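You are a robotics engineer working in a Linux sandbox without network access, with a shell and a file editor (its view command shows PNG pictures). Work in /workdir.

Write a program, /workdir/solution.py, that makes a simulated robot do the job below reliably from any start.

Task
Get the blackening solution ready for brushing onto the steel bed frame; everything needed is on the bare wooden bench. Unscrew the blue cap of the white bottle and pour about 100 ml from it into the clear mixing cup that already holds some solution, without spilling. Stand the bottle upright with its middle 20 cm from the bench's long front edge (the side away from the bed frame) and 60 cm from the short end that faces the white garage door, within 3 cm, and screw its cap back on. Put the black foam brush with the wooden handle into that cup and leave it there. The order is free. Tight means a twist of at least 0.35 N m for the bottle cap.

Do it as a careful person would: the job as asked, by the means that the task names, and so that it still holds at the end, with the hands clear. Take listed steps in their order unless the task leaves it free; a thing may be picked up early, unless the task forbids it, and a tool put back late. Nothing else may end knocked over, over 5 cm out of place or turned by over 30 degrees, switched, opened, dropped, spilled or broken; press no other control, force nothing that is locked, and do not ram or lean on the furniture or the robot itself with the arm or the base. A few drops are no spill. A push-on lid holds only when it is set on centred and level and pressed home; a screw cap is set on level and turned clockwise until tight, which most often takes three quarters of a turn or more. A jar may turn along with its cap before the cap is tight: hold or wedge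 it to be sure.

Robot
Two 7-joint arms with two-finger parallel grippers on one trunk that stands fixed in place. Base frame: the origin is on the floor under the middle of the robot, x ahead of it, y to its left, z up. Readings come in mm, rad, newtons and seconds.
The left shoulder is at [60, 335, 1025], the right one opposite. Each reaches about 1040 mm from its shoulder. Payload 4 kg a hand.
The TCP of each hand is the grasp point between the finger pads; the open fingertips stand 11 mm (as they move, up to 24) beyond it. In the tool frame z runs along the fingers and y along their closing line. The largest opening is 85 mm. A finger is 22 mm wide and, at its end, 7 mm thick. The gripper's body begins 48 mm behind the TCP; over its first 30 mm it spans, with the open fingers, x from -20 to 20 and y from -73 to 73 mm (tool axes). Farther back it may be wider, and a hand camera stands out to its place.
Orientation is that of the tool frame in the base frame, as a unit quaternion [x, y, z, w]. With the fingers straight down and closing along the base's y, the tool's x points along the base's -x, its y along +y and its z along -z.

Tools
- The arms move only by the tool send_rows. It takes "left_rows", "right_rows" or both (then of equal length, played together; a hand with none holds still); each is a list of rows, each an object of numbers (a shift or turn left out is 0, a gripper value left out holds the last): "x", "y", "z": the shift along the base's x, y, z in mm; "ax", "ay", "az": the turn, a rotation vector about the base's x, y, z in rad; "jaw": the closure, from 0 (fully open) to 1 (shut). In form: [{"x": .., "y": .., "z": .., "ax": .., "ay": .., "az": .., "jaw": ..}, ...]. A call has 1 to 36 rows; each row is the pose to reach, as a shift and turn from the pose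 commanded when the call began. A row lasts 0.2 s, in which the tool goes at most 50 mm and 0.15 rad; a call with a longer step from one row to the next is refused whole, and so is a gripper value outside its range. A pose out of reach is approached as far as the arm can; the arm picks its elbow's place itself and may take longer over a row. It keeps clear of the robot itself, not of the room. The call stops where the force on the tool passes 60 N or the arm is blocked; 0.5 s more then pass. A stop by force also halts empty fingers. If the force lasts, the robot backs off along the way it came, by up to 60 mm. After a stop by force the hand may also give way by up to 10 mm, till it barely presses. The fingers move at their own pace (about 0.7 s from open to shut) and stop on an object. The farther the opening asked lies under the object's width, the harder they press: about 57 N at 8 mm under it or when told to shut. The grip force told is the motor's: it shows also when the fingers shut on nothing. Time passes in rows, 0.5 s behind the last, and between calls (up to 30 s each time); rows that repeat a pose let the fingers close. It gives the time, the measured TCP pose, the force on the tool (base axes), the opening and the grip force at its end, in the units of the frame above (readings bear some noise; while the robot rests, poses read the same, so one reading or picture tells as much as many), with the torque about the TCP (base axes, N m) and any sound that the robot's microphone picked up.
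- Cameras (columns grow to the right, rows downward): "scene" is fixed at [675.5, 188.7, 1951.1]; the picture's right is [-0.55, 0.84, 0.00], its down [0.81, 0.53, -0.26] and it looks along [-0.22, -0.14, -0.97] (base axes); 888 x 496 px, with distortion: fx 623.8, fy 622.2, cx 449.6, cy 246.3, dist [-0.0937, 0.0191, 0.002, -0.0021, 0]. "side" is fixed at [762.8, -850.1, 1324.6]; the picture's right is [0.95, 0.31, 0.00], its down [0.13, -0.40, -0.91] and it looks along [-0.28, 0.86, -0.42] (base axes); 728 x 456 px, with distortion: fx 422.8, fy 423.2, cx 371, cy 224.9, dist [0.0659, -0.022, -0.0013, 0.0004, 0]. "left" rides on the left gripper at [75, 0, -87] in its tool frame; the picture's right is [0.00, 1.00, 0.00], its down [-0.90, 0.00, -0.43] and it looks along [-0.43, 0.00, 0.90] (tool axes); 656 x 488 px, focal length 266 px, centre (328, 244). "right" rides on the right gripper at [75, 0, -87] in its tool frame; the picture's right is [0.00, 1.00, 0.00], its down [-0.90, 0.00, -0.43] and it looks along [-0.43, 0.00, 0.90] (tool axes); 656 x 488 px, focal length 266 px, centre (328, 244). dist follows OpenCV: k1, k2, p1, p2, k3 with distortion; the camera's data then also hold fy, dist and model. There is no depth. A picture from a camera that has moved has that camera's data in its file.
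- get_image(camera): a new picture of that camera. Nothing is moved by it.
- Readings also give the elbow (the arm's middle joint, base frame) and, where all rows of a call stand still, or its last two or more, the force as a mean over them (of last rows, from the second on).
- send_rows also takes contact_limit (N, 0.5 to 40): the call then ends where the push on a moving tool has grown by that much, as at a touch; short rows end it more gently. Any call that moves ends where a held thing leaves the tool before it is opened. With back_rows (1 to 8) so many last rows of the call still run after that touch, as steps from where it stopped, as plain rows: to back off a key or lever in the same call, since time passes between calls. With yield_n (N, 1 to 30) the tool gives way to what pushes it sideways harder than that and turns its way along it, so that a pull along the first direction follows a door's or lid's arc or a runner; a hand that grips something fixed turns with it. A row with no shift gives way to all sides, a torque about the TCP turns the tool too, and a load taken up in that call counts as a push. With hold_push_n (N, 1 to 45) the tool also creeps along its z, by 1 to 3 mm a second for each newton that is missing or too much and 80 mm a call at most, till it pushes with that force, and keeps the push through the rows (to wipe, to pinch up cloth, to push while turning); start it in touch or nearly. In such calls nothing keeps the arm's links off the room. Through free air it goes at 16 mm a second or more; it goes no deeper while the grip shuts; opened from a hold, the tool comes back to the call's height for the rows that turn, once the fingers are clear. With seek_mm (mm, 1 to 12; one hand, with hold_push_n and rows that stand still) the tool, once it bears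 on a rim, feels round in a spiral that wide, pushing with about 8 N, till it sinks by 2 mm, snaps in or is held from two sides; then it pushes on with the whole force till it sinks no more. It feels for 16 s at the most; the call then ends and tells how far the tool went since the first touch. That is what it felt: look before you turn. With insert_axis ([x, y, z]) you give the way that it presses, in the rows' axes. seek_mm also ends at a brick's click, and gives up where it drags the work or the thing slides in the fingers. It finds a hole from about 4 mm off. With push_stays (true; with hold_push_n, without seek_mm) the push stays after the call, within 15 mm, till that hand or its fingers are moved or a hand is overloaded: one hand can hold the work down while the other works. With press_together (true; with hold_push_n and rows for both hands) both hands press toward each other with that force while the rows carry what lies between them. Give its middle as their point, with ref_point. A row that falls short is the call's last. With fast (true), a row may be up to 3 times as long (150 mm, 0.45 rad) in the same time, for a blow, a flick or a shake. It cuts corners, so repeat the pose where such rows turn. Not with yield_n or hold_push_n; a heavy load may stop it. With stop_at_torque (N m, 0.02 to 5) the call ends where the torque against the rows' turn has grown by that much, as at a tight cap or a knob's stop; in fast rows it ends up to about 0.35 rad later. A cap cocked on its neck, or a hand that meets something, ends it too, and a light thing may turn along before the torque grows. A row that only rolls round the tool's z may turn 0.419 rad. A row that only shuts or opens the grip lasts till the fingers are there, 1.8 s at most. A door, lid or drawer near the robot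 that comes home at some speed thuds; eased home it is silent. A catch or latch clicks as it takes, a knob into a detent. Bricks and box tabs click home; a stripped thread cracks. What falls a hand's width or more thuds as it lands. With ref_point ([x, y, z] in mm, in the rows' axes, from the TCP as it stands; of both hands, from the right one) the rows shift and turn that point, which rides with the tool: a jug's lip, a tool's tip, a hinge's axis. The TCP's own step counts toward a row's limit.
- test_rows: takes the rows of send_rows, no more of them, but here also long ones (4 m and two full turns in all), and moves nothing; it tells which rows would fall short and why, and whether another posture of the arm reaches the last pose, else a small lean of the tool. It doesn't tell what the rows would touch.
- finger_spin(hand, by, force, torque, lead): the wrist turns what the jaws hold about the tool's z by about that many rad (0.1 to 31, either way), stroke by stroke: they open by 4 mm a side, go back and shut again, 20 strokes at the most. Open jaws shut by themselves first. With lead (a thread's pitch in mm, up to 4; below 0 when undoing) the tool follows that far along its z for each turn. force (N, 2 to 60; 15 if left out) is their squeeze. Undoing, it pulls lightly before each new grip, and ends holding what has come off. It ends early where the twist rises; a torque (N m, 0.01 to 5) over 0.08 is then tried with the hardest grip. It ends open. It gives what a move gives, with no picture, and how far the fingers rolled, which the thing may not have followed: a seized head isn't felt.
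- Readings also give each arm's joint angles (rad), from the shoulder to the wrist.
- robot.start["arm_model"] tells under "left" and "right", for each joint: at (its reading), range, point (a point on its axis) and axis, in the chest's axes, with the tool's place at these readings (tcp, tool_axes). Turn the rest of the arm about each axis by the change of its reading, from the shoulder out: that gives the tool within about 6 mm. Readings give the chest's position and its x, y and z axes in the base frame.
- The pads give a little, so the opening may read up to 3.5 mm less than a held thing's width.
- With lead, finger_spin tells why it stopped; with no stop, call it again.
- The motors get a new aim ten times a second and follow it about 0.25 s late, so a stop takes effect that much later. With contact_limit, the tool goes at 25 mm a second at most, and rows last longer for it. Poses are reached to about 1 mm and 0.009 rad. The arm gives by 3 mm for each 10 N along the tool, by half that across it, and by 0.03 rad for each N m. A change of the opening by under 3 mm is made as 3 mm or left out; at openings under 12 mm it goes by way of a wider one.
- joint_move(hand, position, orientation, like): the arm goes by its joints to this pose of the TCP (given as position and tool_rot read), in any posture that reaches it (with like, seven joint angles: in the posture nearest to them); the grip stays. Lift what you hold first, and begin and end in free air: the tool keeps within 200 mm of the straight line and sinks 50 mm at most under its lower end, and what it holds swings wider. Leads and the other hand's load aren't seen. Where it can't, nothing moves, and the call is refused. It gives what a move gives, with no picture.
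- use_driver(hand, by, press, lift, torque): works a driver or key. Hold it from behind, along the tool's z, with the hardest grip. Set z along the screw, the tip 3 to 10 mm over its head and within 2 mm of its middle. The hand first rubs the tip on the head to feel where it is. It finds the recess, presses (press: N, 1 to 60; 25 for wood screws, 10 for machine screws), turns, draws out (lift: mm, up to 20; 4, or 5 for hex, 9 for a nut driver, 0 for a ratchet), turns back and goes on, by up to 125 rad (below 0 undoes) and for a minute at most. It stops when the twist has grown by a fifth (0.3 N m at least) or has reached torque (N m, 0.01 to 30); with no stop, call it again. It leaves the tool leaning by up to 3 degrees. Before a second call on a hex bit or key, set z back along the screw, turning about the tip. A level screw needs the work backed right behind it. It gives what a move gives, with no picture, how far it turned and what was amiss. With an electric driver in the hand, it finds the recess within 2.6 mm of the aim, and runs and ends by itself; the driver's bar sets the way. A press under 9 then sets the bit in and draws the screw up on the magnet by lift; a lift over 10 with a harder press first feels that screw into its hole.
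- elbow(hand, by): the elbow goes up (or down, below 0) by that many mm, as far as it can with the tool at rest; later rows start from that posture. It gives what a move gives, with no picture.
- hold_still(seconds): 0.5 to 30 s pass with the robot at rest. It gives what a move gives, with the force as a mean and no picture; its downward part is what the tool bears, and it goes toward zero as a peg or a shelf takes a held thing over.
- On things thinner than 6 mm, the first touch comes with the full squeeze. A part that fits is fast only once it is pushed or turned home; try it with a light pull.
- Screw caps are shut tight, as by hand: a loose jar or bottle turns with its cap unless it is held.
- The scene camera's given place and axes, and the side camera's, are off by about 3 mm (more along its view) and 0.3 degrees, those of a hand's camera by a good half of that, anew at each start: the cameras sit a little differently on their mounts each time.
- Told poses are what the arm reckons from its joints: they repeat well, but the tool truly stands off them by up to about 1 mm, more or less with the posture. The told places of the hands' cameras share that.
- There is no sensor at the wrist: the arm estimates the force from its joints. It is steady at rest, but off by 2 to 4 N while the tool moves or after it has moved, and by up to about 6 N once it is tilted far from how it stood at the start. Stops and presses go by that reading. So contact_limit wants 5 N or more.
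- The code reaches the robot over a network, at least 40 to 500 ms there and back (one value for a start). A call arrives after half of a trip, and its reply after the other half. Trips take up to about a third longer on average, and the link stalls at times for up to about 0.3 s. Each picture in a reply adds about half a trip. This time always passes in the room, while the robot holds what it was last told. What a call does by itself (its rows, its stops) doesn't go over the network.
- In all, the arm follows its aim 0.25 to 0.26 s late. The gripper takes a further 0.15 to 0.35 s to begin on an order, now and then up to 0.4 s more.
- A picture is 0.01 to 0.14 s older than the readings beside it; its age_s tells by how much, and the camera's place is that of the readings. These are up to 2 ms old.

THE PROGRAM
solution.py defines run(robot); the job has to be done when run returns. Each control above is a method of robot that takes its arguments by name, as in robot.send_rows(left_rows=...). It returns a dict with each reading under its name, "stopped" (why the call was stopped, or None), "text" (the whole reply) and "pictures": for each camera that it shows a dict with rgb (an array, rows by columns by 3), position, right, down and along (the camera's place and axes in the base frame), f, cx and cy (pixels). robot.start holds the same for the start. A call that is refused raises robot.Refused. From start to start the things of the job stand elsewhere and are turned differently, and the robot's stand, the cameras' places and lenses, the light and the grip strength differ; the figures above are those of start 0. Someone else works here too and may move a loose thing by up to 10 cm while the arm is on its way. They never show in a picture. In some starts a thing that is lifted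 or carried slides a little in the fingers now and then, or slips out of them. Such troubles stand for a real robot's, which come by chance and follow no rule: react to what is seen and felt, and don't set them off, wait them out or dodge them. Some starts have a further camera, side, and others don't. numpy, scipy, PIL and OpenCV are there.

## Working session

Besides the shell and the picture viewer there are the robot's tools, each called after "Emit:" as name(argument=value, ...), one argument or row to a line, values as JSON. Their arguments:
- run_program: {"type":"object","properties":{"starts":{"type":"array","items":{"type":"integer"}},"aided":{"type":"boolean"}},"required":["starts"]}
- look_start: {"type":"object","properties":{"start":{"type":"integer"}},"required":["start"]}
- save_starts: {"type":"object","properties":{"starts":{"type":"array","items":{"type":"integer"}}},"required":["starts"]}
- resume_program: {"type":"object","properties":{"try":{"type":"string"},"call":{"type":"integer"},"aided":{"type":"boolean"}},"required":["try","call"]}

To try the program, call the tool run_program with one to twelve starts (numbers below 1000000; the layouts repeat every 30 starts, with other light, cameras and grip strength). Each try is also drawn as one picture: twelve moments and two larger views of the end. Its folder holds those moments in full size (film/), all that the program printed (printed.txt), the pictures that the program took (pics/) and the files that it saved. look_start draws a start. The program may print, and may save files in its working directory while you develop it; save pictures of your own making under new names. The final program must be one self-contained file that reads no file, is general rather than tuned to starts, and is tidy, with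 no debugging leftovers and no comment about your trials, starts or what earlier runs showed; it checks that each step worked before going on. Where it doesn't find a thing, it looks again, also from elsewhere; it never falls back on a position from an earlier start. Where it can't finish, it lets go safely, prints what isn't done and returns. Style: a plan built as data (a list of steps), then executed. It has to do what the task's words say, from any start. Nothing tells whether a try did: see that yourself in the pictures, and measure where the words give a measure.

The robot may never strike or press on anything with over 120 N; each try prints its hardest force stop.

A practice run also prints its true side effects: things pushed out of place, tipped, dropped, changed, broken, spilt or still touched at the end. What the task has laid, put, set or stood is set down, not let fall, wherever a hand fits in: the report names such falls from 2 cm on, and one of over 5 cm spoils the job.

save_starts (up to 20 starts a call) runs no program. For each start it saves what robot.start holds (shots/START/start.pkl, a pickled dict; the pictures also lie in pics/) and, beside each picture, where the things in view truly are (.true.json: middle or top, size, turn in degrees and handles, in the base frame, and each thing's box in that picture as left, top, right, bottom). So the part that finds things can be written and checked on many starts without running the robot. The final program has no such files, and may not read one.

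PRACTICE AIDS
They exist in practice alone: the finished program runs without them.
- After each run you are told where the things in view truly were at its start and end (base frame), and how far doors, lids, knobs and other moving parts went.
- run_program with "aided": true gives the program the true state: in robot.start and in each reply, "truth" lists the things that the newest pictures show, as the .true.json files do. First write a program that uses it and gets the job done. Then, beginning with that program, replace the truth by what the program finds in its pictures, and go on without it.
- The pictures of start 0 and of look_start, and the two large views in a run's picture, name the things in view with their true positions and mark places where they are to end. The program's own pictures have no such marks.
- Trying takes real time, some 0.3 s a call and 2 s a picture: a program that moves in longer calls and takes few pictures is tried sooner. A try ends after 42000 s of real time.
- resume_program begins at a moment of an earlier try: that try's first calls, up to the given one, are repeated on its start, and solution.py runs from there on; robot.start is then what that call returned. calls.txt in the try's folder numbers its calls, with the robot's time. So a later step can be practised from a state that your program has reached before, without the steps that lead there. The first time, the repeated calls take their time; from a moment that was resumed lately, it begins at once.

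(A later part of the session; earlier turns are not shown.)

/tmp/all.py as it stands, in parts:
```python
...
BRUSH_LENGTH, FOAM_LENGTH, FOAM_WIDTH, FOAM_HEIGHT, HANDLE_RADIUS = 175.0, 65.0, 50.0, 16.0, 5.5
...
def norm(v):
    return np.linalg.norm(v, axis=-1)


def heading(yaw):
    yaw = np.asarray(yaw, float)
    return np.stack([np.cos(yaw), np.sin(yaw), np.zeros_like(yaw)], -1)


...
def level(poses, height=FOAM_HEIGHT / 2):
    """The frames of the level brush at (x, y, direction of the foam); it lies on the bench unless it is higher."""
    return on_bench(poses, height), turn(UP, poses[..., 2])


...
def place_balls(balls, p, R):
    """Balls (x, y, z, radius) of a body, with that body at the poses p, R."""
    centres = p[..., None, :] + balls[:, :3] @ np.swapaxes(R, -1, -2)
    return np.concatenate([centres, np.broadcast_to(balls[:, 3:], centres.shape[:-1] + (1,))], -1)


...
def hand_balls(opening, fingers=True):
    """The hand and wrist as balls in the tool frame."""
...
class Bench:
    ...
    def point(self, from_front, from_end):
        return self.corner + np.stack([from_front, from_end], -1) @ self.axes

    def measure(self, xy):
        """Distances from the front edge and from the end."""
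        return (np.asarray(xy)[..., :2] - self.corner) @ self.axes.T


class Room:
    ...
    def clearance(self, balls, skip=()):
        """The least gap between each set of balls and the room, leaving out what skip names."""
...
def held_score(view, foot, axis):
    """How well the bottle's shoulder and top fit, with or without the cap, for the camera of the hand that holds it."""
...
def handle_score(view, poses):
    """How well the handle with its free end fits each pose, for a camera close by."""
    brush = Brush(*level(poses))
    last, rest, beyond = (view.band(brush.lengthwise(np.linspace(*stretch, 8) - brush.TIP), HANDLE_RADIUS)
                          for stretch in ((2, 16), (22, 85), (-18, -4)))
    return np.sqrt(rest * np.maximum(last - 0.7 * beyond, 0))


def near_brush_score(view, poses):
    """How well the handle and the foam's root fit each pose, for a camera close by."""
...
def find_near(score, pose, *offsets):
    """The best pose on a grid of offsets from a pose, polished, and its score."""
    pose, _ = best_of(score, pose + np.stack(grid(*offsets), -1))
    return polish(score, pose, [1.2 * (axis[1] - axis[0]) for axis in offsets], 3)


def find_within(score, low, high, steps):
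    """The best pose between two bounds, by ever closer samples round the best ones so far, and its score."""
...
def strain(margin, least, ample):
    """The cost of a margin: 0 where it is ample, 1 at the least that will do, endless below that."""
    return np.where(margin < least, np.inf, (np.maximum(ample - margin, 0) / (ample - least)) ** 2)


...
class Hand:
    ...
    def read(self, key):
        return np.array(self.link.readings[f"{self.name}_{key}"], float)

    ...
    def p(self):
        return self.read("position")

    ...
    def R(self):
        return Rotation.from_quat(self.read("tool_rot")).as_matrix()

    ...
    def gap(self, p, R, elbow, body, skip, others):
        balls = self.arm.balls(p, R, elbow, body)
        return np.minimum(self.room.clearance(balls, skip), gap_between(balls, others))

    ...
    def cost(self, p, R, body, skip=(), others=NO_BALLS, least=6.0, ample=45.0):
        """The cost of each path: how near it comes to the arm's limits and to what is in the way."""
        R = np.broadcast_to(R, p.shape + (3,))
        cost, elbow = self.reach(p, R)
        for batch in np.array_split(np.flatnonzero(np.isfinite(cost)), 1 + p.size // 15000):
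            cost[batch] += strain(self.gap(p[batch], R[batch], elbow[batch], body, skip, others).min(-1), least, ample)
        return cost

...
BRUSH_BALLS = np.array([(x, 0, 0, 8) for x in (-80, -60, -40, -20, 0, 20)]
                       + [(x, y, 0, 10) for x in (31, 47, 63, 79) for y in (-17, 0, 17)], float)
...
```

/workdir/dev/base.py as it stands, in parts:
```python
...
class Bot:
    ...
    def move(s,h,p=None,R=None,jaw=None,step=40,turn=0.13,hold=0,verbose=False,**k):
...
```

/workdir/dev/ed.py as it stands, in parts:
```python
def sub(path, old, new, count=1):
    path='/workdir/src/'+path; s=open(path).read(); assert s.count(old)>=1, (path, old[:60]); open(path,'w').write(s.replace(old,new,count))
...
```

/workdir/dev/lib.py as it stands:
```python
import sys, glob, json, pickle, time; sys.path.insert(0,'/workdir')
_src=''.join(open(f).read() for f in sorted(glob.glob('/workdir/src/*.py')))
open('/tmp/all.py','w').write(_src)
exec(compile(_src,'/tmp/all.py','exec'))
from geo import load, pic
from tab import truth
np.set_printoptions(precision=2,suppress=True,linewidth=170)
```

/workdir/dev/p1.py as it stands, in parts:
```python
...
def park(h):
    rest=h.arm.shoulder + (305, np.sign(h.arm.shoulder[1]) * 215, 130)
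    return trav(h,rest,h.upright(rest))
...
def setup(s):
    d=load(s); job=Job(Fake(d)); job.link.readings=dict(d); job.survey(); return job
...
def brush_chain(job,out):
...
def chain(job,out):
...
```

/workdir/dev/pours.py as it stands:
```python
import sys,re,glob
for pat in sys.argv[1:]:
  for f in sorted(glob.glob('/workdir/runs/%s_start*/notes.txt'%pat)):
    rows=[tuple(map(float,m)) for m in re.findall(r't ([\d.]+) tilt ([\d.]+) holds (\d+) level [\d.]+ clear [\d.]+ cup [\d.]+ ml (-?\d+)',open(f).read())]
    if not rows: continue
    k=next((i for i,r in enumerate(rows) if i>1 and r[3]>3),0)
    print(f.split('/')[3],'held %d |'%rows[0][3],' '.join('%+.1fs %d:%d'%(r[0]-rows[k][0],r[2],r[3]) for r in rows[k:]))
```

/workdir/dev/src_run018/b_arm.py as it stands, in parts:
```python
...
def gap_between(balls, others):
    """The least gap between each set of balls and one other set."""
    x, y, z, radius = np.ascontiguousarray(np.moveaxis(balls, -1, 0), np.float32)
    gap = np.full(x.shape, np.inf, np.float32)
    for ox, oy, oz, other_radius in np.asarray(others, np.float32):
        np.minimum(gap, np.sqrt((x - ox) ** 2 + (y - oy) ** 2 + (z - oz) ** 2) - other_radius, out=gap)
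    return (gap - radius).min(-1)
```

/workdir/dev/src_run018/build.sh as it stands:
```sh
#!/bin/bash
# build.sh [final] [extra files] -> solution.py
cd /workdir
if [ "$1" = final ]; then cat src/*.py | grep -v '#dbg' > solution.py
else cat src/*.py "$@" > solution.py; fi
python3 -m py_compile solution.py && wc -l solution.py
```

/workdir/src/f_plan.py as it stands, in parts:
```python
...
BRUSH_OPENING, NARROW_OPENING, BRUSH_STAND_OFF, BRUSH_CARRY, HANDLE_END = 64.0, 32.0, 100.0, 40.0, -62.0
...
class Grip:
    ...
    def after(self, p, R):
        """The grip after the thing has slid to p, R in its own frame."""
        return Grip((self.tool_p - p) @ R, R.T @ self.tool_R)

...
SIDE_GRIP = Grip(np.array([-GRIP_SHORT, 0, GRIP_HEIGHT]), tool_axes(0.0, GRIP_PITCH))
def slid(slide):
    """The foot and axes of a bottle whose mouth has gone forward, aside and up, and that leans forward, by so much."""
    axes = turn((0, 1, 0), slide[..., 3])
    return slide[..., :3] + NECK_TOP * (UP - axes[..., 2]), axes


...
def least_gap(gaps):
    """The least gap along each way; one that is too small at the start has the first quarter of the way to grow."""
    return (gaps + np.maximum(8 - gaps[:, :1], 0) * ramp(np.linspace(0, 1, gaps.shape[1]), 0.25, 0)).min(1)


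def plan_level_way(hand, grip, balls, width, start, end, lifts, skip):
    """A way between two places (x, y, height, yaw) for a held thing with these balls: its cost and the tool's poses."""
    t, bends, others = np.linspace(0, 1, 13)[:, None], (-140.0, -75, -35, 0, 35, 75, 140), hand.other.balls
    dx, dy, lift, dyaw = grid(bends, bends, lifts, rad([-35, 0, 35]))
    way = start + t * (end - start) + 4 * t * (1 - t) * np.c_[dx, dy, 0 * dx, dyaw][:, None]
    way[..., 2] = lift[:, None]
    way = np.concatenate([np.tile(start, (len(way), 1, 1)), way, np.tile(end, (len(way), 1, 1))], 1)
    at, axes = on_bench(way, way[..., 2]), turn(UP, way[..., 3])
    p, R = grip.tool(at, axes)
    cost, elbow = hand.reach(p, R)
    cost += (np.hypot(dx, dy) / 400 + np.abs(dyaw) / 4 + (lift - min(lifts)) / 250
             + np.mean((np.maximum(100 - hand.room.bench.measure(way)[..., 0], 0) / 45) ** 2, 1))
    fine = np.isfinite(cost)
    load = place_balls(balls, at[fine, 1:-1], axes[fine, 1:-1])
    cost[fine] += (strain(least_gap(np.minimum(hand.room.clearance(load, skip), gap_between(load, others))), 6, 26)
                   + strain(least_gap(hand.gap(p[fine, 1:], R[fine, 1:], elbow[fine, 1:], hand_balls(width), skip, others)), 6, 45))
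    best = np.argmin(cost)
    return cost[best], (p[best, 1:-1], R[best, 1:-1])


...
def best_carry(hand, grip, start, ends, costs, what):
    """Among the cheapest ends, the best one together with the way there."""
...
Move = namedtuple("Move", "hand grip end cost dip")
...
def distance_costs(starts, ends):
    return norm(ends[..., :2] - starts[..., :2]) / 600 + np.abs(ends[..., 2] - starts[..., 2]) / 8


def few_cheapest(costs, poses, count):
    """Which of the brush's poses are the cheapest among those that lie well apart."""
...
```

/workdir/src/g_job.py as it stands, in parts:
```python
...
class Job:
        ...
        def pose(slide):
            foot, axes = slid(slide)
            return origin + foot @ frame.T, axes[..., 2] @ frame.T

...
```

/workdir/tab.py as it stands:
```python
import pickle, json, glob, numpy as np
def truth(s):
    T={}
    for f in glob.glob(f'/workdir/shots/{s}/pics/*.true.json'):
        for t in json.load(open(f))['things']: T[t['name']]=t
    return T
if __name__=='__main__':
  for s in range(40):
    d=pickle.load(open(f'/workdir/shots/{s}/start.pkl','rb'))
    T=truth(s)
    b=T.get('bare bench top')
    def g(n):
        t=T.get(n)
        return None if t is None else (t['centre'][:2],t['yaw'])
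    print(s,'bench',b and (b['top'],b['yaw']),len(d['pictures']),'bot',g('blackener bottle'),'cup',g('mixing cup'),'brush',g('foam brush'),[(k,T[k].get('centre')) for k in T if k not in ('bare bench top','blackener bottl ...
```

```bash
cd /workdir && cat > /tmp/t.py <<'EOF'
import sys; sys.path.insert(0,'/workdir')
import numpy as np
from tab import truth
rows=[]
for s in range(30):
    T=truth(s); m=np.array(T['bare bench top'].get('centre',T['bare bench top'].get('top'))[:2]); c=m+(-400,665)
    f=lambda n:np.array([T[n]['centre'][0]-c[0],c[1]-T[n]['centre'][1]])
    b,cu,br=f('blackener bottle'),f('mixing cup'),f('foam brush')
    yaw=[v for k,v in T['foam brush'].items() if 'turn' in k or 'yaw' in k][0]
    rows.append([*c,*b,*cu,*br,yaw])
    print(s,c,'b',b.round(),'c',cu.round(),'br',br.round(),round(yaw),'b-c %d c-goal %d br-goal %d br-b %d'%(np.hypot(*(b-cu)),np.hypot(*(cu-(200,600))),np.hypot(*(br-(200,600))),np.hypot(*(br-b))))
np.save('/workdir/dev/layouts.npy',np.array(rows))
EOF
python3 /tmp/t.py
```

```text
0 [455. 550.] b [147. 569.] c [108. 213.] br [152. 862.] -143 b-c 358 c-goal 397 br-goal 266 br-b 293
1 [455. 600.] b [211. 740.] c [152. 242.] br [151. 884.] -8 b-c 501 c-goal 361 br-goal 288 br-b 156
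2 [505. 550.] b [222. 707.] c [ 92. 426.] br [199. 855.] 60 b-c 309 c-goal 204 br-goal 255 br-b 149
3 [555. 500.] b [122. 525.] c [127. 146.] br [161. 764.] -112 b-c 379 c-goal 459 br-goal 168 br-b 242
4 [555. 550.] b [136. 431.] c [141. 210.] br [172. 999.] -133 b-c 221 c-goal 394 br-goal 399 br-b 569
5 [555. 550.] b [ 86. 545.] c [207. 311.] br [116. 894.] 69 b-c 263 c-goal 289 br-goal 305 br-b 350
6 [505. 550.] b [133. 312.] c [125. 143.] br [ 51. 967.] 98 b-c 169 c-goal 463 br-goal 396 br-b 660
7 [505. 550.] b [ 80. 632.] c [ 49. 435.] br [187. 822.] -133 b-c 199 c-goal 223 br-goal 222 br-b 218
8 [555. 550.] b [204. 466.] c [ 76. 208.] br [242. 813.] -116 b-c 288 c-goal 411 br-goal 217 br-b 349
9 [505. 500.] b [ 63. 616.] c [136. 448.] br [ 126. 1027.] 171 b-c 183 c-goal 164 br-goal 433 br-b 415
10 [505. 550.] b [191. 552.] c [146. 312.] br [163. 798.] 170 b-c 244 c-goal 293 br-goal 201 br-b 247
11 [455. 600.] b [ 47. 581.] c [166. 101.] br [147. 973.] 72 b-c 494 c-goal 500 br-goal 376 br-b 404
12 [555. 550.] b [202. 538.] c [140. 135.] br [128. 864.] 177 b-c 407 c-goal 468 br-goal 273 br-b 334
13 [505. 500.] b [152. 563.] c [104. 376.] br [154. 897.] 39 b-c 193 c-goal 243 br-goal 300 br-b 334
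14 [505. 500.] b [136. 606.] c [104. 249.] br [156. 980.] -12 b-c 358 c-goal 363 br-goal 382 br-b 374
15 [555. 600.] b [ 50. 461.] c [ 68. 275.] br [206. 822.] -89 b-c 186 c-goal 350 br-goal 222 br-b 393
16 [455. 550.] b [228. 640.] c [ 59. 294.] br [ 137. 1017.] 76 b-c 385 c-goal 336 br-goal 421 br-b 387Traceback (most recent call last):
  File "/tmp/t.py", line 6, in <module>
    T=truth(s); m=np.array(T['bare bench top'].get('centre',T['bare bench top'].get('top'))[:2]); c=m+(-400,665)
                           ~^^^^^^^^^^^^^^^^^^
KeyError: 'bare bench top'
```

```bash
cd /workdir && python3 - <<'EOF'
s=open('/tmp/t.py').read()
s=s.replace("T=truth(s); m=","T=truth(s)\n    if 'bare bench top' not in T: T['bare bench top']=next(truth(k)['bare bench top'] for k in range(s+120,200,30) if 'bare bench top' in truth(k))\n    m=")
open('/tmp/t.py','w').write(s)
EOF
python3 /tmp/t.py | tail -13
```

```text
17 [505. 550.] b [194. 735.] c [179. 441.] br [110. 959.] -126 b-c 294 c-goal 160 br-goal 370 br-b 239
18 [505. 550.] b [192. 488.] c [ 66. 481.] br [126. 745.] 29 b-c 126 c-goal 179 br-goal 162 br-b 265
19 [455. 500.] b [225. 747.] c [145. 462.] br [  66. 1032.] 45 b-c 296 c-goal 148 br-goal 452 br-b 326
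20 [505. 600.] b [ 96. 512.] c [ 55. 255.] br [103. 809.] -42 b-c 260 c-goal 374 br-goal 230 br-b 297
21 [505. 600.] b [ 46. 522.] c [106. 341.] br [120. 918.] 48 b-c 190 c-goal 275 br-goal 327 br-b 402
22 [505. 500.] b [117. 466.] c [185. 193.] br [ 45. 828.] -108 b-c 281 c-goal 407 br-goal 275 br-b 369
23 [555. 550.] b [ 46. 343.] c [160. 448.] br [ 41. 536.] -103 b-c 154 c-goal 157 br-goal 171 br-b 193
24 [505. 600.] b [173. 480.] c [ 47. 266.] br [ 83. 960.] -155 b-c 248 c-goal 367 br-goal 378 br-b 488
25 [505. 500.] b [183. 525.] c [ 95. 179.] br [167. 790.] 82 b-c 357 c-goal 433 br-goal 192 br-b 265
26 [505. 550.] b [ 78. 537.] c [166. 414.] br [102. 813.] 145 b-c 151 c-goal 189 br-goal 234 br-b 277
27 [555. 550.] b [189. 452.] c [ 42. 188.] br [135. 964.] -154 b-c 302 c-goal 441 br-goal 369 br-b 514
28 [555. 600.] b [128. 581.] c [192. 440.] br [202. 854.] -115 b-c 154 c-goal 160 br-goal 254 br-b 282
29 [555. 550.] b [118. 527.] c [174. 240.] br [ 36. 893.] -103 b-c 292 c-goal 360 br-goal 335 br-b 375
```

```bash
cd /workdir && grep -v '#dbg' src/*.py | awk '{l=$0; sub(/^[^:]*:/,"",l); if (length(l)>124) print $0}'; cat > dev/p12.py <<'EOF'
# planner on realistic random layouts: p12.py seed count
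from p1 import *
rnd=np.random.default_rng(int(sys.argv[1]))
for n in range(int(sys.argv[2])):
    s=int(rnd.integers(40)); job=setup(s); room=job.room; B=room.bench
    while True:
        b=B.point(rnd.uniform(45,230),np.clip(rnd.normal(555,115),300,760)); c=B.point(rnd.uniform(42,205),rnd.uniform(100,485)); r=np.r_[B.point(rnd.uniform(36,240),rnd.uniform(745,1030) if rnd.random()>.07 else rnd.uniform(450,750)),rnd.uniform(-3.14,3.14)]
        g=B.point(200.,600.); pts=r[:2]+np.linspace(-87,87,8)[:,None]*heading(r[2])[:2]
        if norm(b-c)>122 and norm(pts-b).min()>70 and norm(pts-c).min()>85 and norm(c-g)>140 and norm(r[:2]-g)>150 and B.measure(pts)[:,0].min()>8 and B.measure(pts)[:,0].max()<325 and room.clearance(place_balls(BRUSH_BALLS,*level(r)),('brush','bench','cup','bottle'))>0: break
    room.bottle,room.cup,room.brush=b,c,r
    out=chain(job,[]); bad='TROUBLE' in out; extra=''
    if bad and 'brush' in out[-1]:
        room.bottle=None; room.brush=r; room.dipped=False; park(job.left); park(job.right)
        try: brush_chain(job,[]); extra='(ok without bottle)'
        except Trouble: pass
    print('BAD' if bad else 'ok',s,np.round(b),np.round(c),np.round(r,2),'front %.0f'%B.corner[0],out[-1] if bad else '',extra,flush=True)
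EOF
cd dev; nohup python3 p12.py 1 200 > /tmp/f1.txt 2>&1 &
cd /workdir/dev; nohup python3 p12.py 2 200 > /tmp/f2.txt 2>&1 &
sleep 1
```

```text
src/b_arm.py:        self.stand = np.array(mast + [(self.shoulder[0], side * self.shoulder[1], z, 60) for side in (-1, 1) for z in (820, 900)])
src/f_plan.py:                   + strain(least_gap(hand.gap(p[fine, 1:], R[fine, 1:], elbow[fine, 1:], hand_balls(width), skip, others)), 6, 45))
src/f_plan.py:# A hand takes the lying brush with a grip and carries it, level, to an end; a dip is the yaw and lean for going on into the cup.
src/f_plan.py:    return plan_level_way(move.hand, move.grip, BRUSH_BALLS, 2 * HANDLE_RADIUS, start, end, [BRUSH_CARRY], ("brush", "bench"))
src/f_plan.py:        guesses += [Move(moves.hand, moves.grip, moves.end[k], costs[k], moves.dip[k]) for k in few_cheapest(costs, moves.end, 6)]
src/f_plan.py:                     + (moves.cost + distance_costs(rests[:, None], moves.end)).min(1, initial=np.inf) for moves in dips], 0)
src/g_job.py:LEAST_SCORES = {"bottle": (0.52, 0.52, 0.36), "cup": (0.58, 0.42, 0.42), "brush": (0.66, 0.64, 0.5), "cap": (0.62, 0.62, 0.62)}
src/g_job.py:        slide, value = find_within(lambda s: held_score(view, *pose(s)), (-28, -3, -30, -0.3), (24, 3, 10, 0.25), (2, 1, 1.5, 0.06))
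src/g_job.py:            self.grip = SIDE_GRIP.after(*slid((slide - self.bottle_sight * (0, 0, 1, 0)) * (1, 0, 1, abs(slide[3]) > 0.045)))
src/g_job.py:        place, way = best_carry(self.left, self.grip, start, ends, costs + np.abs(yaws - start[3]) / 8, "bring the bottle there")
src/g_job.py:        value = find_near(lambda b: np.maximum(near_brush_score(view, b), handle_score(view, b)), pose, offsets, offsets, (-0.03, 0, 0.03))[1]
```

```bash
cd /workdir && sleep 20 && cat > /tmp/e.py <<'EOF'
import sys; sys.path.insert(0,'/workdir/dev')
from ed import sub
sub('b_arm.py','''        self.stand = np.array(mast + [(self.shoulder[0], side * self.shoulder[1], z, 60) for side in (-1, 1) for z in (820, 900)])
''','''        mounts = [(self.shoulder[0], side * self.shoulder[1], z, 60) for side in (-1, 1) for z in (820, 900)]
        self.stand = np.array(mast + mounts)
''')
sub('f_plan.py','''    cost[fine] += (strain(least_gap(np.minimum(hand.room.clearance(load, skip), gap_between(load, others))), 6, 26)
                   + strain(least_gap(hand.gap(p[fine, 1:], R[fine, 1:], elbow[fine, 1:], hand_balls(width), skip, others)), 6, 45))
''','''    load_gaps = np.minimum(hand.room.clearance(load, skip), gap_between(load, others))
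    hand_gaps = hand.gap(p[fine, 1:], R[fine, 1:], elbow[fine, 1:], hand_balls(width), skip, others)
    cost[fine] += strain(least_gap(load_gaps), 6, 26) + strain(least_gap(hand_gaps), 6, 45)
''')
sub('f_plan.py','''# A hand takes the lying brush with a grip and carries it, level, to an end; a dip is the yaw and lean for going on into the cup.
''','''# A hand takes the lying brush with a grip and carries it, level, to an end.
# A dip is the yaw and the lean for going on from there into the cup.
''')
sub('f_plan.py','''    return plan_level_way(move.hand, move.grip, BRUSH_BALLS, 2 * HANDLE_RADIUS, start, end, [BRUSH_CARRY], ("brush", "bench"))
''','''    return plan_level_way(move.hand, move.grip, BRUSH_BALLS, 2 * HANDLE_RADIUS, start, end, [BRUSH_CARRY],
                          ("brush", "bench"))
''')
sub('f_plan.py','''        guesses += [Move(moves.hand, moves.grip, moves.end[k], costs[k], moves.dip[k]) for k in few_cheapest(costs, moves.end, 6)]
''','''        guesses += [Move(moves.hand, moves.grip, moves.end[k], costs[k], moves.dip[k])
                    for k in few_cheapest(costs, moves.end, 6)]
''')
sub('f_plan.py','''                     + (moves.cost + distance_costs(rests[:, None], moves.end)).min(1, initial=np.inf) for moves in dips], 0)
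''','''                     + (moves.cost + distance_costs(rests[:, None], moves.end)).min(1, initial=np.inf)
                     for moves in dips], 0)
''')
sub('g_job.py','''LEAST_SCORES = {"bottle": (0.52, 0.52, 0.36), "cup": (0.58, 0.42, 0.42), "brush": (0.66, 0.64, 0.5), "cap": (0.62, 0.62, 0.62)}
''','''LEAST_SCORES = {"bottle": (0.52, 0.52, 0.36), "cup": (0.58, 0.42, 0.42),
                "brush": (0.66, 0.64, 0.5), "cap": (0.62, 0.62, 0.62)}
''')
sub('g_job.py','''        slide, value = find_within(lambda s: held_score(view, *pose(s)), (-28, -3, -30, -0.3), (24, 3, 10, 0.25), (2, 1, 1.5, 0.06))
''','''        slide, value = find_within(lambda s: held_score(view, *pose(s)),
                                   (-28, -3, -30, -0.3), (24, 3, 10, 0.25), (2, 1, 1.5, 0.06))
''')
sub('g_job.py','''            self.grip = SIDE_GRIP.after(*slid((slide - self.bottle_sight * (0, 0, 1, 0)) * (1, 0, 1, abs(slide[3]) > 0.045)))
''','''            slide = (slide - self.bottle_sight * (0, 0, 1, 0)) * (1, 0, 1, abs(slide[3]) > 0.045)
            self.grip = SIDE_GRIP.after(*slid(slide))
''')
sub('g_job.py','''        place, way = best_carry(self.left, self.grip, start, ends, costs + np.abs(yaws - start[3]) / 8, "bring the bottle there")
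''','''        costs += np.abs(yaws - start[3]) / 8
        place, way = best_carry(self.left, self.grip, start, ends, costs, "bring the bottle there")
''')
sub('g_job.py','''        value = find_near(lambda b: np.maximum(near_brush_score(view, b), handle_score(view, b)), pose, offsets, offsets, (-0.03, 0, 0.03))[1]
''','''        value = find_near(lambda b: np.maximum(near_brush_score(view, b), handle_score(view, b)),
                          pose, offsets, offsets, (-0.03, 0, 0.03))[1]
''')
EOF
python3 /tmp/e.py && src/build.sh && cd dev && python3 p1.py 3 18 | cut -c1-200 && cd .. && cp -r src dev/src_run025
```

```text
2274 solution.py
 3 err b9 c9 br9 0.3(0,0,1.2) take -55 0.0 0.6(0,50,3.0) here inf ->629,-218,-50 0.1 lift 26 0.4(0,50,1.9) cap 674,-508 0.5(50,50,0.5) 0.2(0,0,0.8) pour plan cost 0.09 yaw -29 side 1 eye 100 277 0.6(0
      ->629,-218,-35 0.1 0.2(0,0,0.8) 0.9(0,50,5.2) 0.3(0,0,0.8) goal gap 35 yaw -35 lift 26 0.7(110,0,2.8) 
     brush plan 3.75 right along 0 pitch 90 rolled 0 by [ -3.99 -25.88   1.05] to [160. 790.] yaw -52 RELAY open 64 0.6(0,0,4.4) 0.3(0,0,0.8) 
     brush plan 2.93 left along -66 pitch 58 rolled 0 by [-63.7  462.42   2.09] to [ 95.52 327.69] yaw 67 spin 39 lean 0 open 64 0.7(0,110,1.3) 0.3(110,0,0.9) t16
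18 err b8 c7 br7 0.2(0,0,0.6) take -95 1.0 1.0(0,110,3.9) here inf ->578,-98,-5 0.1 lift 149 0.4(0,50,1.8) cap 623,-408 0.5(50,50,0.6) 0.2(0,0,0.6) pour plan cost 0.21 yaw -59 side 1 eye 100 277 0.4(0
      ->578,-98,-5 0.1 0.3(0,0,1.1) 0.9(0,50,5.2) 0.3(0,0,1.0) goal gap 30 yaw 29 lift 26 1.0(110,0,3.1) 
     brush plan 1.34 right along -66 pitch 58 rolled 0 by [-29.09  42.37   1.4 ] to [ 94.42 698.02] yaw 109 spin 40 lean 0 open 64 0.3(0,0,1.3) 0.6(110,0,1.9) t15
```

Emit:
run_program(
  starts=[81,82,83,84,85,86,87,88,89,90,91,92],
)

```text
start 81: the program ran to its end; ended at 458 s after 210 calls; force stops 0; side effects: none; picture: runs/025_start81/film.png
truly, at the start (base frame, mm): blackener bottle middle [551.0, 78.0, 884.0], turned -56.0 degrees; mixing cup middle [611.0, 259.0, 862.0], turned -104.0 degrees; bare bench top top [905.0, -65.0, 800.0], turned -90.0 degrees; foam brush middle [625.0, -318.0, 808.0], turned 48.0 degrees; bottle cap middle [551.0, 78.0, 963.0], turned -56.0 degrees
truly, at the end (base frame, mm): blackener bottle middle [708.0, 0.0, 884.0], turned -80.0 degrees; mixing cup middle [611.0, 259.0, 862.0], turned -104.0 degrees; bare bench top top [905.0, -65.0, 800.0], turned -90.0 degrees; foam brush middle [600.0, 282.0, 903.0], turned -61.0 degrees
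Poured about 97 ml.

start 82: the program ran to its end; ended at 459 s after 205 calls; force stops 0; side effects: none; picture: runs/025_start82/film.png
truly, at the start (base frame, mm): blackener bottle middle [622.0, 34.0, 884.0], turned 164.0 degrees; mixing cup middle [690.0, 307.0, 862.0], turned -24.0 degrees; bare bench top top [905.0, -165.0, 800.0], turned -90.0 degrees; foam brush middle [550.0, -328.0, 808.0], turned -108.0 degrees; bottle cap middle [622.0, 34.0, 963.0], turned 164.0 degrees
truly, at the end (base frame, mm): blackener bottle middle [710.0, -96.0, 884.0], turned -168.0 degrees; mixing cup middle [690.0, 307.0, 862.0], turned -24.0 degrees; foam brush middle [714.0, 308.0, 903.0], turned 176.0 degrees
truly, parts that move: degreaser spray trigger turns from 0 (shut) to 20 (open) degrees: -0 at the start, -0 to -0 on the way, -0 at the end
Poured about 97 ml.

start 83: the program ran to its end; ended at 631 s after 274 calls; force stops 0; side effects: none; picture: runs/025_start83/film.png
truly, at the start (base frame, mm): blackener bottle middle [601.0, 207.0, 884.0], turned 91.0 degrees; mixing cup middle [715.0, 102.0, 862.0], turned -102.0 degrees; bare bench top top [955.0, -115.0, 800.0], turned -90.0 degrees; foam brush middle [596.0, 14.0, 808.0], turned -103.0 degrees; bottle cap middle [601.0, 207.0, 963.0], turned 91.0 degrees
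truly, at the end (base frame, mm): blackener bottle middle [768.0, -52.0, 884.0], turned 175.0 degrees; mixing cup middle [715.0, 102.0, 862.0], turned -102.0 degrees; bare bench top top [955.0, -115.0, 800.0], turned -90.0 degrees; foam brush middle [694.0, 89.0, 905.0], turned 33.0 degrees
Trying to put the brush into the cup: the brush is not between the fingers.
Trying to put the brush into the cup: the left hand did not get there (stopped in row 10 (left hand): the held thing left the tool; the commanded pose is now the measured one).
Poured about 108 ml.

start 84: the program ran to its end; ended at 467 s after 215 calls; force stops 0; side effects: none; picture: runs/025_start84/film.png
truly, at the start (base frame, mm): blackener bottle middle [678.0, 120.0, 884.0], turned -6.0 degrees; mixing cup middle [552.0, 334.0, 862.0], turned -110.0 degrees; bare bench top top [905.0, -65.0, 800.0], turned -90.0 degrees; foam brush middle [588.0, -360.0, 808.0], turned -155.0 degrees; bottle cap middle [678.0, 120.0, 963.0], turned -6.0 degrees; levelling foot middle [855.0, -70.0, 1017.0], turned -90.0 degrees
truly, at the end (base frame, mm): blackener bottle middle [711.0, -6.0, 884.0], turned -29.0 degrees; mixing cup middle [552.0, 334.0, 862.0], turned -110.0 degrees; bare bench top top [905.0, -65.0, 800.0], turned -90.0 degrees; foam brush middle [546.0, 358.0, 903.0], turned -73.0 degrees
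Poured about 103 ml.

start 85: the program ran to its end; ended at 590 s after 233 calls; force stops 0; side effects: none; picture: runs/025_start85/film.png
truly, at the start (base frame, mm): blackener bottle middle [688.0, -25.0, 884.0], turned 178.0 degrees; mixing cup middle [600.0, 321.0, 862.0], turned -172.0 degrees; bare bench top top [905.0, -165.0, 800.0], turned -90.0 degrees; foam brush middle [672.0, -290.0, 808.0], turned 82.0 degrees; bottle cap middle [688.0, -25.0, 963.0], turned 178.0 degrees; levelling foot middle [854.0, -170.0, 1017.0], turned -90.0 degrees
truly, at the end (base frame, mm): blackener bottle middle [702.0, -101.0, 884.0], turned -163.0 degrees; mixing cup middle [600.0, 321.0, 862.0], turned -172.0 degrees; bare bench top top [905.0, -165.0, 800.0], turned -90.0 degrees; foam brush middle [597.0, 296.0, 905.0], turned 89.0 degrees
truly, parts that move: degreaser spray trigger turns from 0 (shut) to 20 (open) degrees: -0 at the start, -0 to -0 on the way, -0 at the end
Trying to put the brush into the cup: the brush is not between the fingers.
Poured about 110 ml.

start 86: the program ran to its end; ended at 487 s after 195 calls; force stops 0; side effects: none; picture: runs/025_start86/film.png
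truly, at the start (base frame, mm): blackener bottle middle [583.0, 13.0, 884.0], turned 173.0 degrees; mixing cup middle [671.0, 136.0, 862.0], turned 104.0 degrees; bare bench top top [905.0, -115.0, 800.0], turned -90.0 degrees; foam brush middle [607.0, -262.0, 808.0], turned 146.0 degrees; bottle cap middle [583.0, 13.0, 963.0], turned 173.0 degrees
truly, at the end (base frame, mm): blackener bottle middle [714.0, -53.0, 884.0], turned 154.0 degrees; mixing cup middle [671.0, 136.0, 862.0], turned 104.0 degrees; bare bench top top [905.0, -115.0, 800.0], turned -90.0 degrees; foam brush middle [655.0, 116.0, 903.0], turned 47.0 degrees
Poured about 100 ml.

start 87: the program ran to its end; ended at 500 s after 208 calls; force stops 0; side effects: none; picture: runs/025_start87/film.png
truly, at the start (base frame, mm): blackener bottle middle [744.0, 98.0, 884.0], turned 93.0 degrees; mixing cup middle [597.0, 362.0, 862.0], turned 3.0 degrees; bare bench top top [955.0, -115.0, 800.0], turned -90.0 degrees; foam brush middle [690.0, -414.0, 808.0], turned -154.0 degrees; bottle cap middle [744.0, 98.0, 963.0], turned 93.0 degrees
truly, at the end (base frame, mm): blackener bottle middle [759.0, -57.0, 884.0], turned 58.0 degrees; mixing cup middle [597.0, 362.0, 862.0], turned 3.0 degrees; bare bench top top [955.0, -115.0, 800.0], turned -90.0 degrees; foam brush middle [579.0, 381.0, 904.0], turned -45.0 degrees
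Poured about 111 ml.

start 88: the program ran to its end; ended at 432 s after 213 calls; force stops 0; side effects: none; picture: runs/025_start88/film.png
truly, at the start (base frame, mm): blackener bottle middle [683.0, 19.0, 884.0], turned 22.0 degrees; mixing cup middle [747.0, 160.0, 862.0], turned 93.0 degrees; bare bench top top [955.0, -65.0, 800.0], turned -90.0 degrees; foam brush middle [757.0, -254.0, 808.0], turned -115.0 degrees; bottle cap middle [683.0, 19.0, 963.0], turned 22.0 degrees
truly, at the end (base frame, mm): blackener bottle middle [754.0, 0.0, 884.0], turned 36.0 degrees; mixing cup middle [747.0, 160.0, 862.0], turned 93.0 degrees; bare bench top top [955.0, -65.0, 800.0], turned -90.0 degrees; foam brush middle [770.0, 151.0, 907.0], turned 157.0 degrees
Poured about 114 ml.

start 89: the program ran to its end; ended at 509 s after 208 calls; force stops 0; side effects: none; picture: runs/025_start89/film.png
truly, at the start (base frame, mm): blackener bottle middle [673.0, 23.0, 884.0], turned -178.0 degrees; mixing cup middle [729.0, 310.0, 862.0], turned 166.0 degrees; bare bench top top [955.0, -115.0, 800.0], turned -90.0 degrees; foam brush middle [591.0, -343.0, 808.0], turned -103.0 degrees; bottle cap middle [673.0, 23.0, 963.0], turned -178.0 degrees
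truly, at the end (base frame, mm): blackener bottle middle [756.0, -47.0, 884.0], turned -162.0 degrees; mixing cup middle [729.0, 310.0, 862.0], turned 166.0 degrees; bare bench top top [955.0, -115.0, 800.0], turned -90.0 degrees; foam brush middle [739.0, 288.0, 905.0], turned 108.0 degrees
truly, parts that move: degreaser spray trigger turns from 0 (shut) to 20 (open) degrees: -0 at the start, -0 to -0 on the way, -0 at the end
Poured about 108 ml.

start 90: the program ran to its end; ended at 543 s after 216 calls; force stops 0; side effects: none; picture: runs/025_start90/film.png
truly, at the start (base frame, mm): blackener bottle middle [602.0, -19.0, 884.0], turned -2.0 degrees; mixing cup middle [563.0, 337.0, 862.0], turned -122.0 degrees; bare bench top top [855.0, -115.0, 800.0], turned -90.0 degrees; foam brush middle [607.0, -312.0, 808.0], turned -143.0 degrees; bottle cap middle [602.0, -19.0, 963.0], turned -2.0 degrees
truly, at the end (base frame, mm): blackener bottle middle [659.0, -51.0, 884.0], turned -56.0 degrees; mixing cup middle [563.0, 337.0, 862.0], turned -122.0 degrees; bare bench top top [855.0, -115.0, 800.0], turned -90.0 degrees; foam brush middle [551.0, 358.0, 902.0], turned -60.0 degrees
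truly, parts that move: degreaser spray trigger turns from 0 (shut) to 20 (open) degrees: -0 at the start, -0 to -0 on the way, -0 at the end
Trying to put the brush into the cup: the brush is not between the fingers.
Poured about 99 ml.

start 91: the program ran to its end; ended at 473 s after 195 calls; force stops 0; side effects: none; picture: runs/025_start91/film.png
truly, at the start (base frame, mm): blackener bottle middle [666.0, -140.0, 884.0], turned -5.0 degrees; mixing cup middle [607.0, 358.0, 862.0], turned -92.0 degrees; bare bench top top [855.0, -65.0, 800.0], turned -90.0 degrees; foam brush middle [606.0, -284.0, 808.0], turned -9.0 degrees; bottle cap middle [666.0, -140.0, 963.0], turned -5.0 degrees; levelling foot middle [817.0, -70.0, 1017.0], turned -90.0 degrees; hammer-in insert middle [817.0, -70.0, 991.0], turned -90.0 degrees
truly, at the end (base frame, mm): blackener bottle middle [656.0, -3.0, 884.0], turned -30.0 degrees; mixing cup middle [607.0, 358.0, 862.0], turned -92.0 degrees; bare bench top top [855.0, -65.0, 800.0], turned -90.0 degrees; foam brush middle [596.0, 381.0, 904.0], turned -70.0 degrees
truly, parts that move: degreaser spray trigger turns from 0 (shut) to 20 (open) degrees: -0 at the start, -0 to -0 on the way, -0 at the end
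Poured about 105 ml.

start 92: the program ran to its end; ended at 438 s after 216 calls; force stops 0; side effects: none; picture: runs/025_start92/film.png
truly, at the start (base frame, mm): blackener bottle middle [727.0, -157.0, 884.0], turned -87.0 degrees; mixing cup middle [597.0, 124.0, 862.0], turned -175.0 degrees; bare bench top top [905.0, -115.0, 800.0], turned -90.0 degrees; foam brush middle [704.0, -305.0, 808.0], turned 60.0 degrees; bottle cap middle [727.0, -157.0, 963.0], turned -87.0 degrees
truly, at the end (base frame, mm): blackener bottle middle [702.0, -48.0, 884.0], turned -47.0 degrees; mixing cup middle [597.0, 124.0, 862.0], turned -175.0 degrees; bare bench top top [905.0, -115.0, 800.0], turned -90.0 degrees; foam brush middle [619.0, 136.0, 905.0], turned -146.0 degrees
Poured about 109 ml.
```

```bash
cd /workdir; python3 dev/pours.py 025; grep -h "cap seen" runs/025_start*/notes.txt | paste - - | cut -c1-140; for s in 83 85 90; do echo == $s; grep -E "brush plan|between the fingers [0-9]|TROUBLE|MOVED|stopped:.*left the" runs/025_start$s/notes.txt | cut -c1-150; done; cat /tmp/f1.txt /tmp/f2.txt | cut -d' ' -f1 | sort | uniq -c; grep -h -v "^ok" /tmp/f1.txt /tmp/f2.txt | cut -c1-200
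```

```text
025_start81 held 107 | +0.0s 193:10 +2.5s 194:20 +10.8s 99:116 +17.1s 372:97 +22.4s 531:97
025_start82 held 117 | +0.0s 196:12 +2.4s 198:7 +12.5s 95:94 +18.7s 364:84 +32.4s 353:97 +37.6s 531:95
025_start83 held 116 | +0.0s 171:24 +2.7s 171:20 +11.8s 75:119 +18.8s 344:108 +24.6s 531:108
025_start84 held 120 | +0.0s 247:7 +2.3s 247:8 +10.5s 142:91 +16.5s 413:86 +29.7s 398:103 +34.4s 531:103
025_start85 held 116 | +0.0s 247:14 +3.3s 247:15 +14.9s 149:76 +22.7s 114:121 +30.9s 388:110 +37.3s 531:109
025_start86 held 115 | +0.0s 222:10 +3.0s 222:26 +12.1s 137:106 +19.6s 402:100 +25.4s 531:99
025_start87 held 118 | +0.0s 283:6 +1.6s 252:8 +4.2s 251:19 +15.3s 151:114 +22.2s 414:111 +27.6s 531:110
025_start88 held 110 | +0.0s 162:4 +1.1s 141:9 +3.3s 141:37 +10.7s 65:127 +16.5s 329:114 +21.2s 531:114
025_start89 held 113 | +0.0s 276:8 +3.1s 276:19 +12.0s 183:71 +18.9s 141:120 +26.2s 409:108 +31.9s 531:107
025_start90 held 119 | +0.0s 196:11 +3.0s 196:20 +12.1s 104:105 +19.5s 377:99 +25.6s 531:96
025_start91 held 118 | +0.0s 196:15 +3.0s 196:32 +12.1s 117:108 +19.4s 382:105 +25.4s 531:107
025_start92 held 117 | +0.0s 168:7 +1.3s 137:22 +3.5s 137:51 +10.3s 80:128 +16.1s 343:109 +20.9s 531:110
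cap seen at [  0.81   1.58 156.3 ] 0.62	cap seen at [  0.25   0.21 155.89] 0.63
cap seen at [  3.02  -2.99 154.85] 0.61	cap seen at [  4.89  -1.63 155.25] 0.60
cap seen at [  1.24  -1.37 156.02] 0.62	cap seen at [  4.05  -2.43 156.11] 0.57
cap seen at [  1.55  -0.6  153.98] 0.58	cap seen at [ -0.68   0.17 154.48] 0.61
cap seen at [  2.58  -0.47 154.18] 0.58	cap seen at [  4.12  -0.71 154.15] 0.59
cap seen at [  2.64   1.11 156.32] 0.58	cap seen at [  2.04  -1.3  157.13] 0.59
cap seen at [  0.64  -1.61 158.12] 0.62	cap seen at [  0.58  -2.87 157.92] 0.59
cap seen at [ -0.37   2.8  155.49] 0.62	cap seen at [  5.21  -1.35 155.39] 0.60
cap seen at [ -1.74   0.4  152.73] 0.62	cap seen at [  1.23  -1.75 152.08] 0.59
cap seen at [  0.23   0.23 158.09] 0.60	cap seen at [  1.6   -5.72 158.61] 0.58
cap seen at [  0.1   -1.71 153.06] 0.52	cap seen at [  1.    -4.42 153.38] 0.63
cap seen at [  0.72  -1.66 156.  ] 0.53	cap seen at [  0.45  -1.77 156.12] 0.57
== 83
brush plan 4.49 left along 3 pitch 110 rolled 1 by [ 76.34 282.3    0.35] to [120. 250.] yaw -83 RELAY
between the fingers 0.04 [-0.81 -0.92  1.69]
TROUBLE the brush is not between the fingers
MOVED brush [593.64  13.76   4.47] [603.61 -63.28   4.42]
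brush plan 4.19 left along 0 pitch 90 rolled 0 by [ 76.37 359.35   0.35] to [120. 250.] yaw -86 RELAY
between the fingers 0.47 [-0.35 -0.12  0.35]
brush plan 1.58 left along -66 pitch 58 rolled 0 by [-40.28  17.59   0.  ] to [ 78.83 233.13] yaw -86 spin -40 lean 0
between the fingers 0.71 [-0.18 -0.32 -0.9 ]
left stopped: stopped in row 10 (left hand): the held thing left the tool; the commanded pose is now the measured one [ 688.7  283.4 1077.1] [-0.7  0.
TROUBLE the left hand did not get there (stopped in row 10 (left hand): the held thing left the tool; the commanded pose is now the measured one)
brush plan 2.33 left along 0 pitch 90 rolled 1 by [-18.07 -43.69   2.79] to [120. 250.] yaw -91 RELAY
between the fingers 0.48 [-0.09 -0.38 -0.35]
brush plan 1.19 left along -66 pitch 58 rolled 0 by [-32.58  16.72   0.  ] to [ 85.76 233.02] yaw -91 spin -40 lean 0
between the fingers 0.77 [-0.41  0.74  0.6 ]
== 85
brush plan 2.40 right along -62 pitch 90 rolled 0 by [-39.84 360.59  -0.35] to [120. 430.] yaw 62 RELAY
between the fingers 0.73 [-0.58 -0.18 -0.35]
brush plan 0.70 left along -66 pitch 58 rolled 0 by [ 3.29 52.27  0.  ] to [121.99 377.5 ] yaw 62 spin 40 lean 0
between the fingers 0.04 [-0.08 -0.17 -0.  ]
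TROUBLE the brush is not between the fingers
MOVED brush [624.92  71.08   1.08] [632.78 152.84   1.09]
brush plan 0.81 left along -67 pitch 49 rolled 0 by [ -5.35 -33.32   0.  ] to [122.29 377.66] yaw 62 spin 40 lean 0
between the fingers 0.78 [0.51 0.14 0.49]
== 90
brush plan 2.83 right along 0 pitch 90 rolled 0 by [4.97 8.92 1.4 ] to [160. 850.] yaw -64 RELAY
between the fingers 0.04 [0.46 0.2  2.05]
TROUBLE the brush is not between the fingers
MOVED brush [ 611.34 -305.2     3.81] [ 674.39 -337.52    3.78]
brush plan 2.98 right along 0 pitch 90 rolled 1 by [-57.24  36.8    1.4 ] to [160. 850.] yaw -63 RELAY
between the fingers 0.47 [-0.17 -0.08 -0.05]
brush plan 2.06 left along -66 pitch 58 rolled 0 by [-26.58 467.31   2.44] to [135.38 383.88] yaw 76 spin 40 lean 0
between the fingers 0.85 [-0.43 -0.16  0.6 ]
     15 BAD
    385 ok
BAD 15 [ 656. -167.] [735. 260.] [ 755.53 -255.47    1.64] front 554 there is no way to take the brush 
BAD 26 [727. 220.] [711. 430.] [ 710.96 -456.01    1.35] front 508 there is no way to pour into the cup and watch it 
BAD 6 [690. 127.] [570. 160.] [ 685.44 -431.48    1.89] front 506 there is no way to take 
BAD 23 [780.  55.] [675. 147.] [ 788.91 -234.65    1.54] front 556 there is no way to take the brush 
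BAD 30 [643.   6.] [533.  71.] [ 659.75 -467.33   -0.14] front 457 there is no way to take 
BAD 26 [620. -85.] [690. 345.] [583.46  93.45  -0.84] front 508 there is no way to pour into the cup and watch it 
BAD 3 [773. 192.] [703. 307.] [ 782.39 -298.62   -1.53] front 556 there is no way to take the brush 
BAD 26 [683. -39.] [638. 409.] [ 708.15 -281.03    1.21] front 508 there is no way to pour into the cup and watch it 
BAD 3 [682.  -4.] [711. 354.] [ 781.99 -456.62    1.7 ] front 556 there is no way to take the brush 
BAD 27 [768. 175.] [624. 164.] [ 680.65 -296.48    0.69] front 553 there is no way to take the brush (ok without bottle)
BAD 5 [ 643. -126.] [660. 243.] [ 765.42 -252.62   -1.49] front 558 there is no way to take the brush 
BAD 26 [605. -35.] [597. 398.] [ 698.46 -365.35   -0.55] front 508 there is no way to pour into the cup and watch it 
BAD 27 [ 632. -114.] [650. 281.] [ 778.01 -412.13   -1.68] front 553 there is no way to take the brush 
BAD 26 [725. -36.] [616. 400.] [ 716.63 -464.21    3.06] front 508 there is no way to pour into the cup and watch it 
BAD 5 [602.  57.] [674. 300.] [ 770.73 -419.84   -1.55] front 558 there is no way to take the brush 
```

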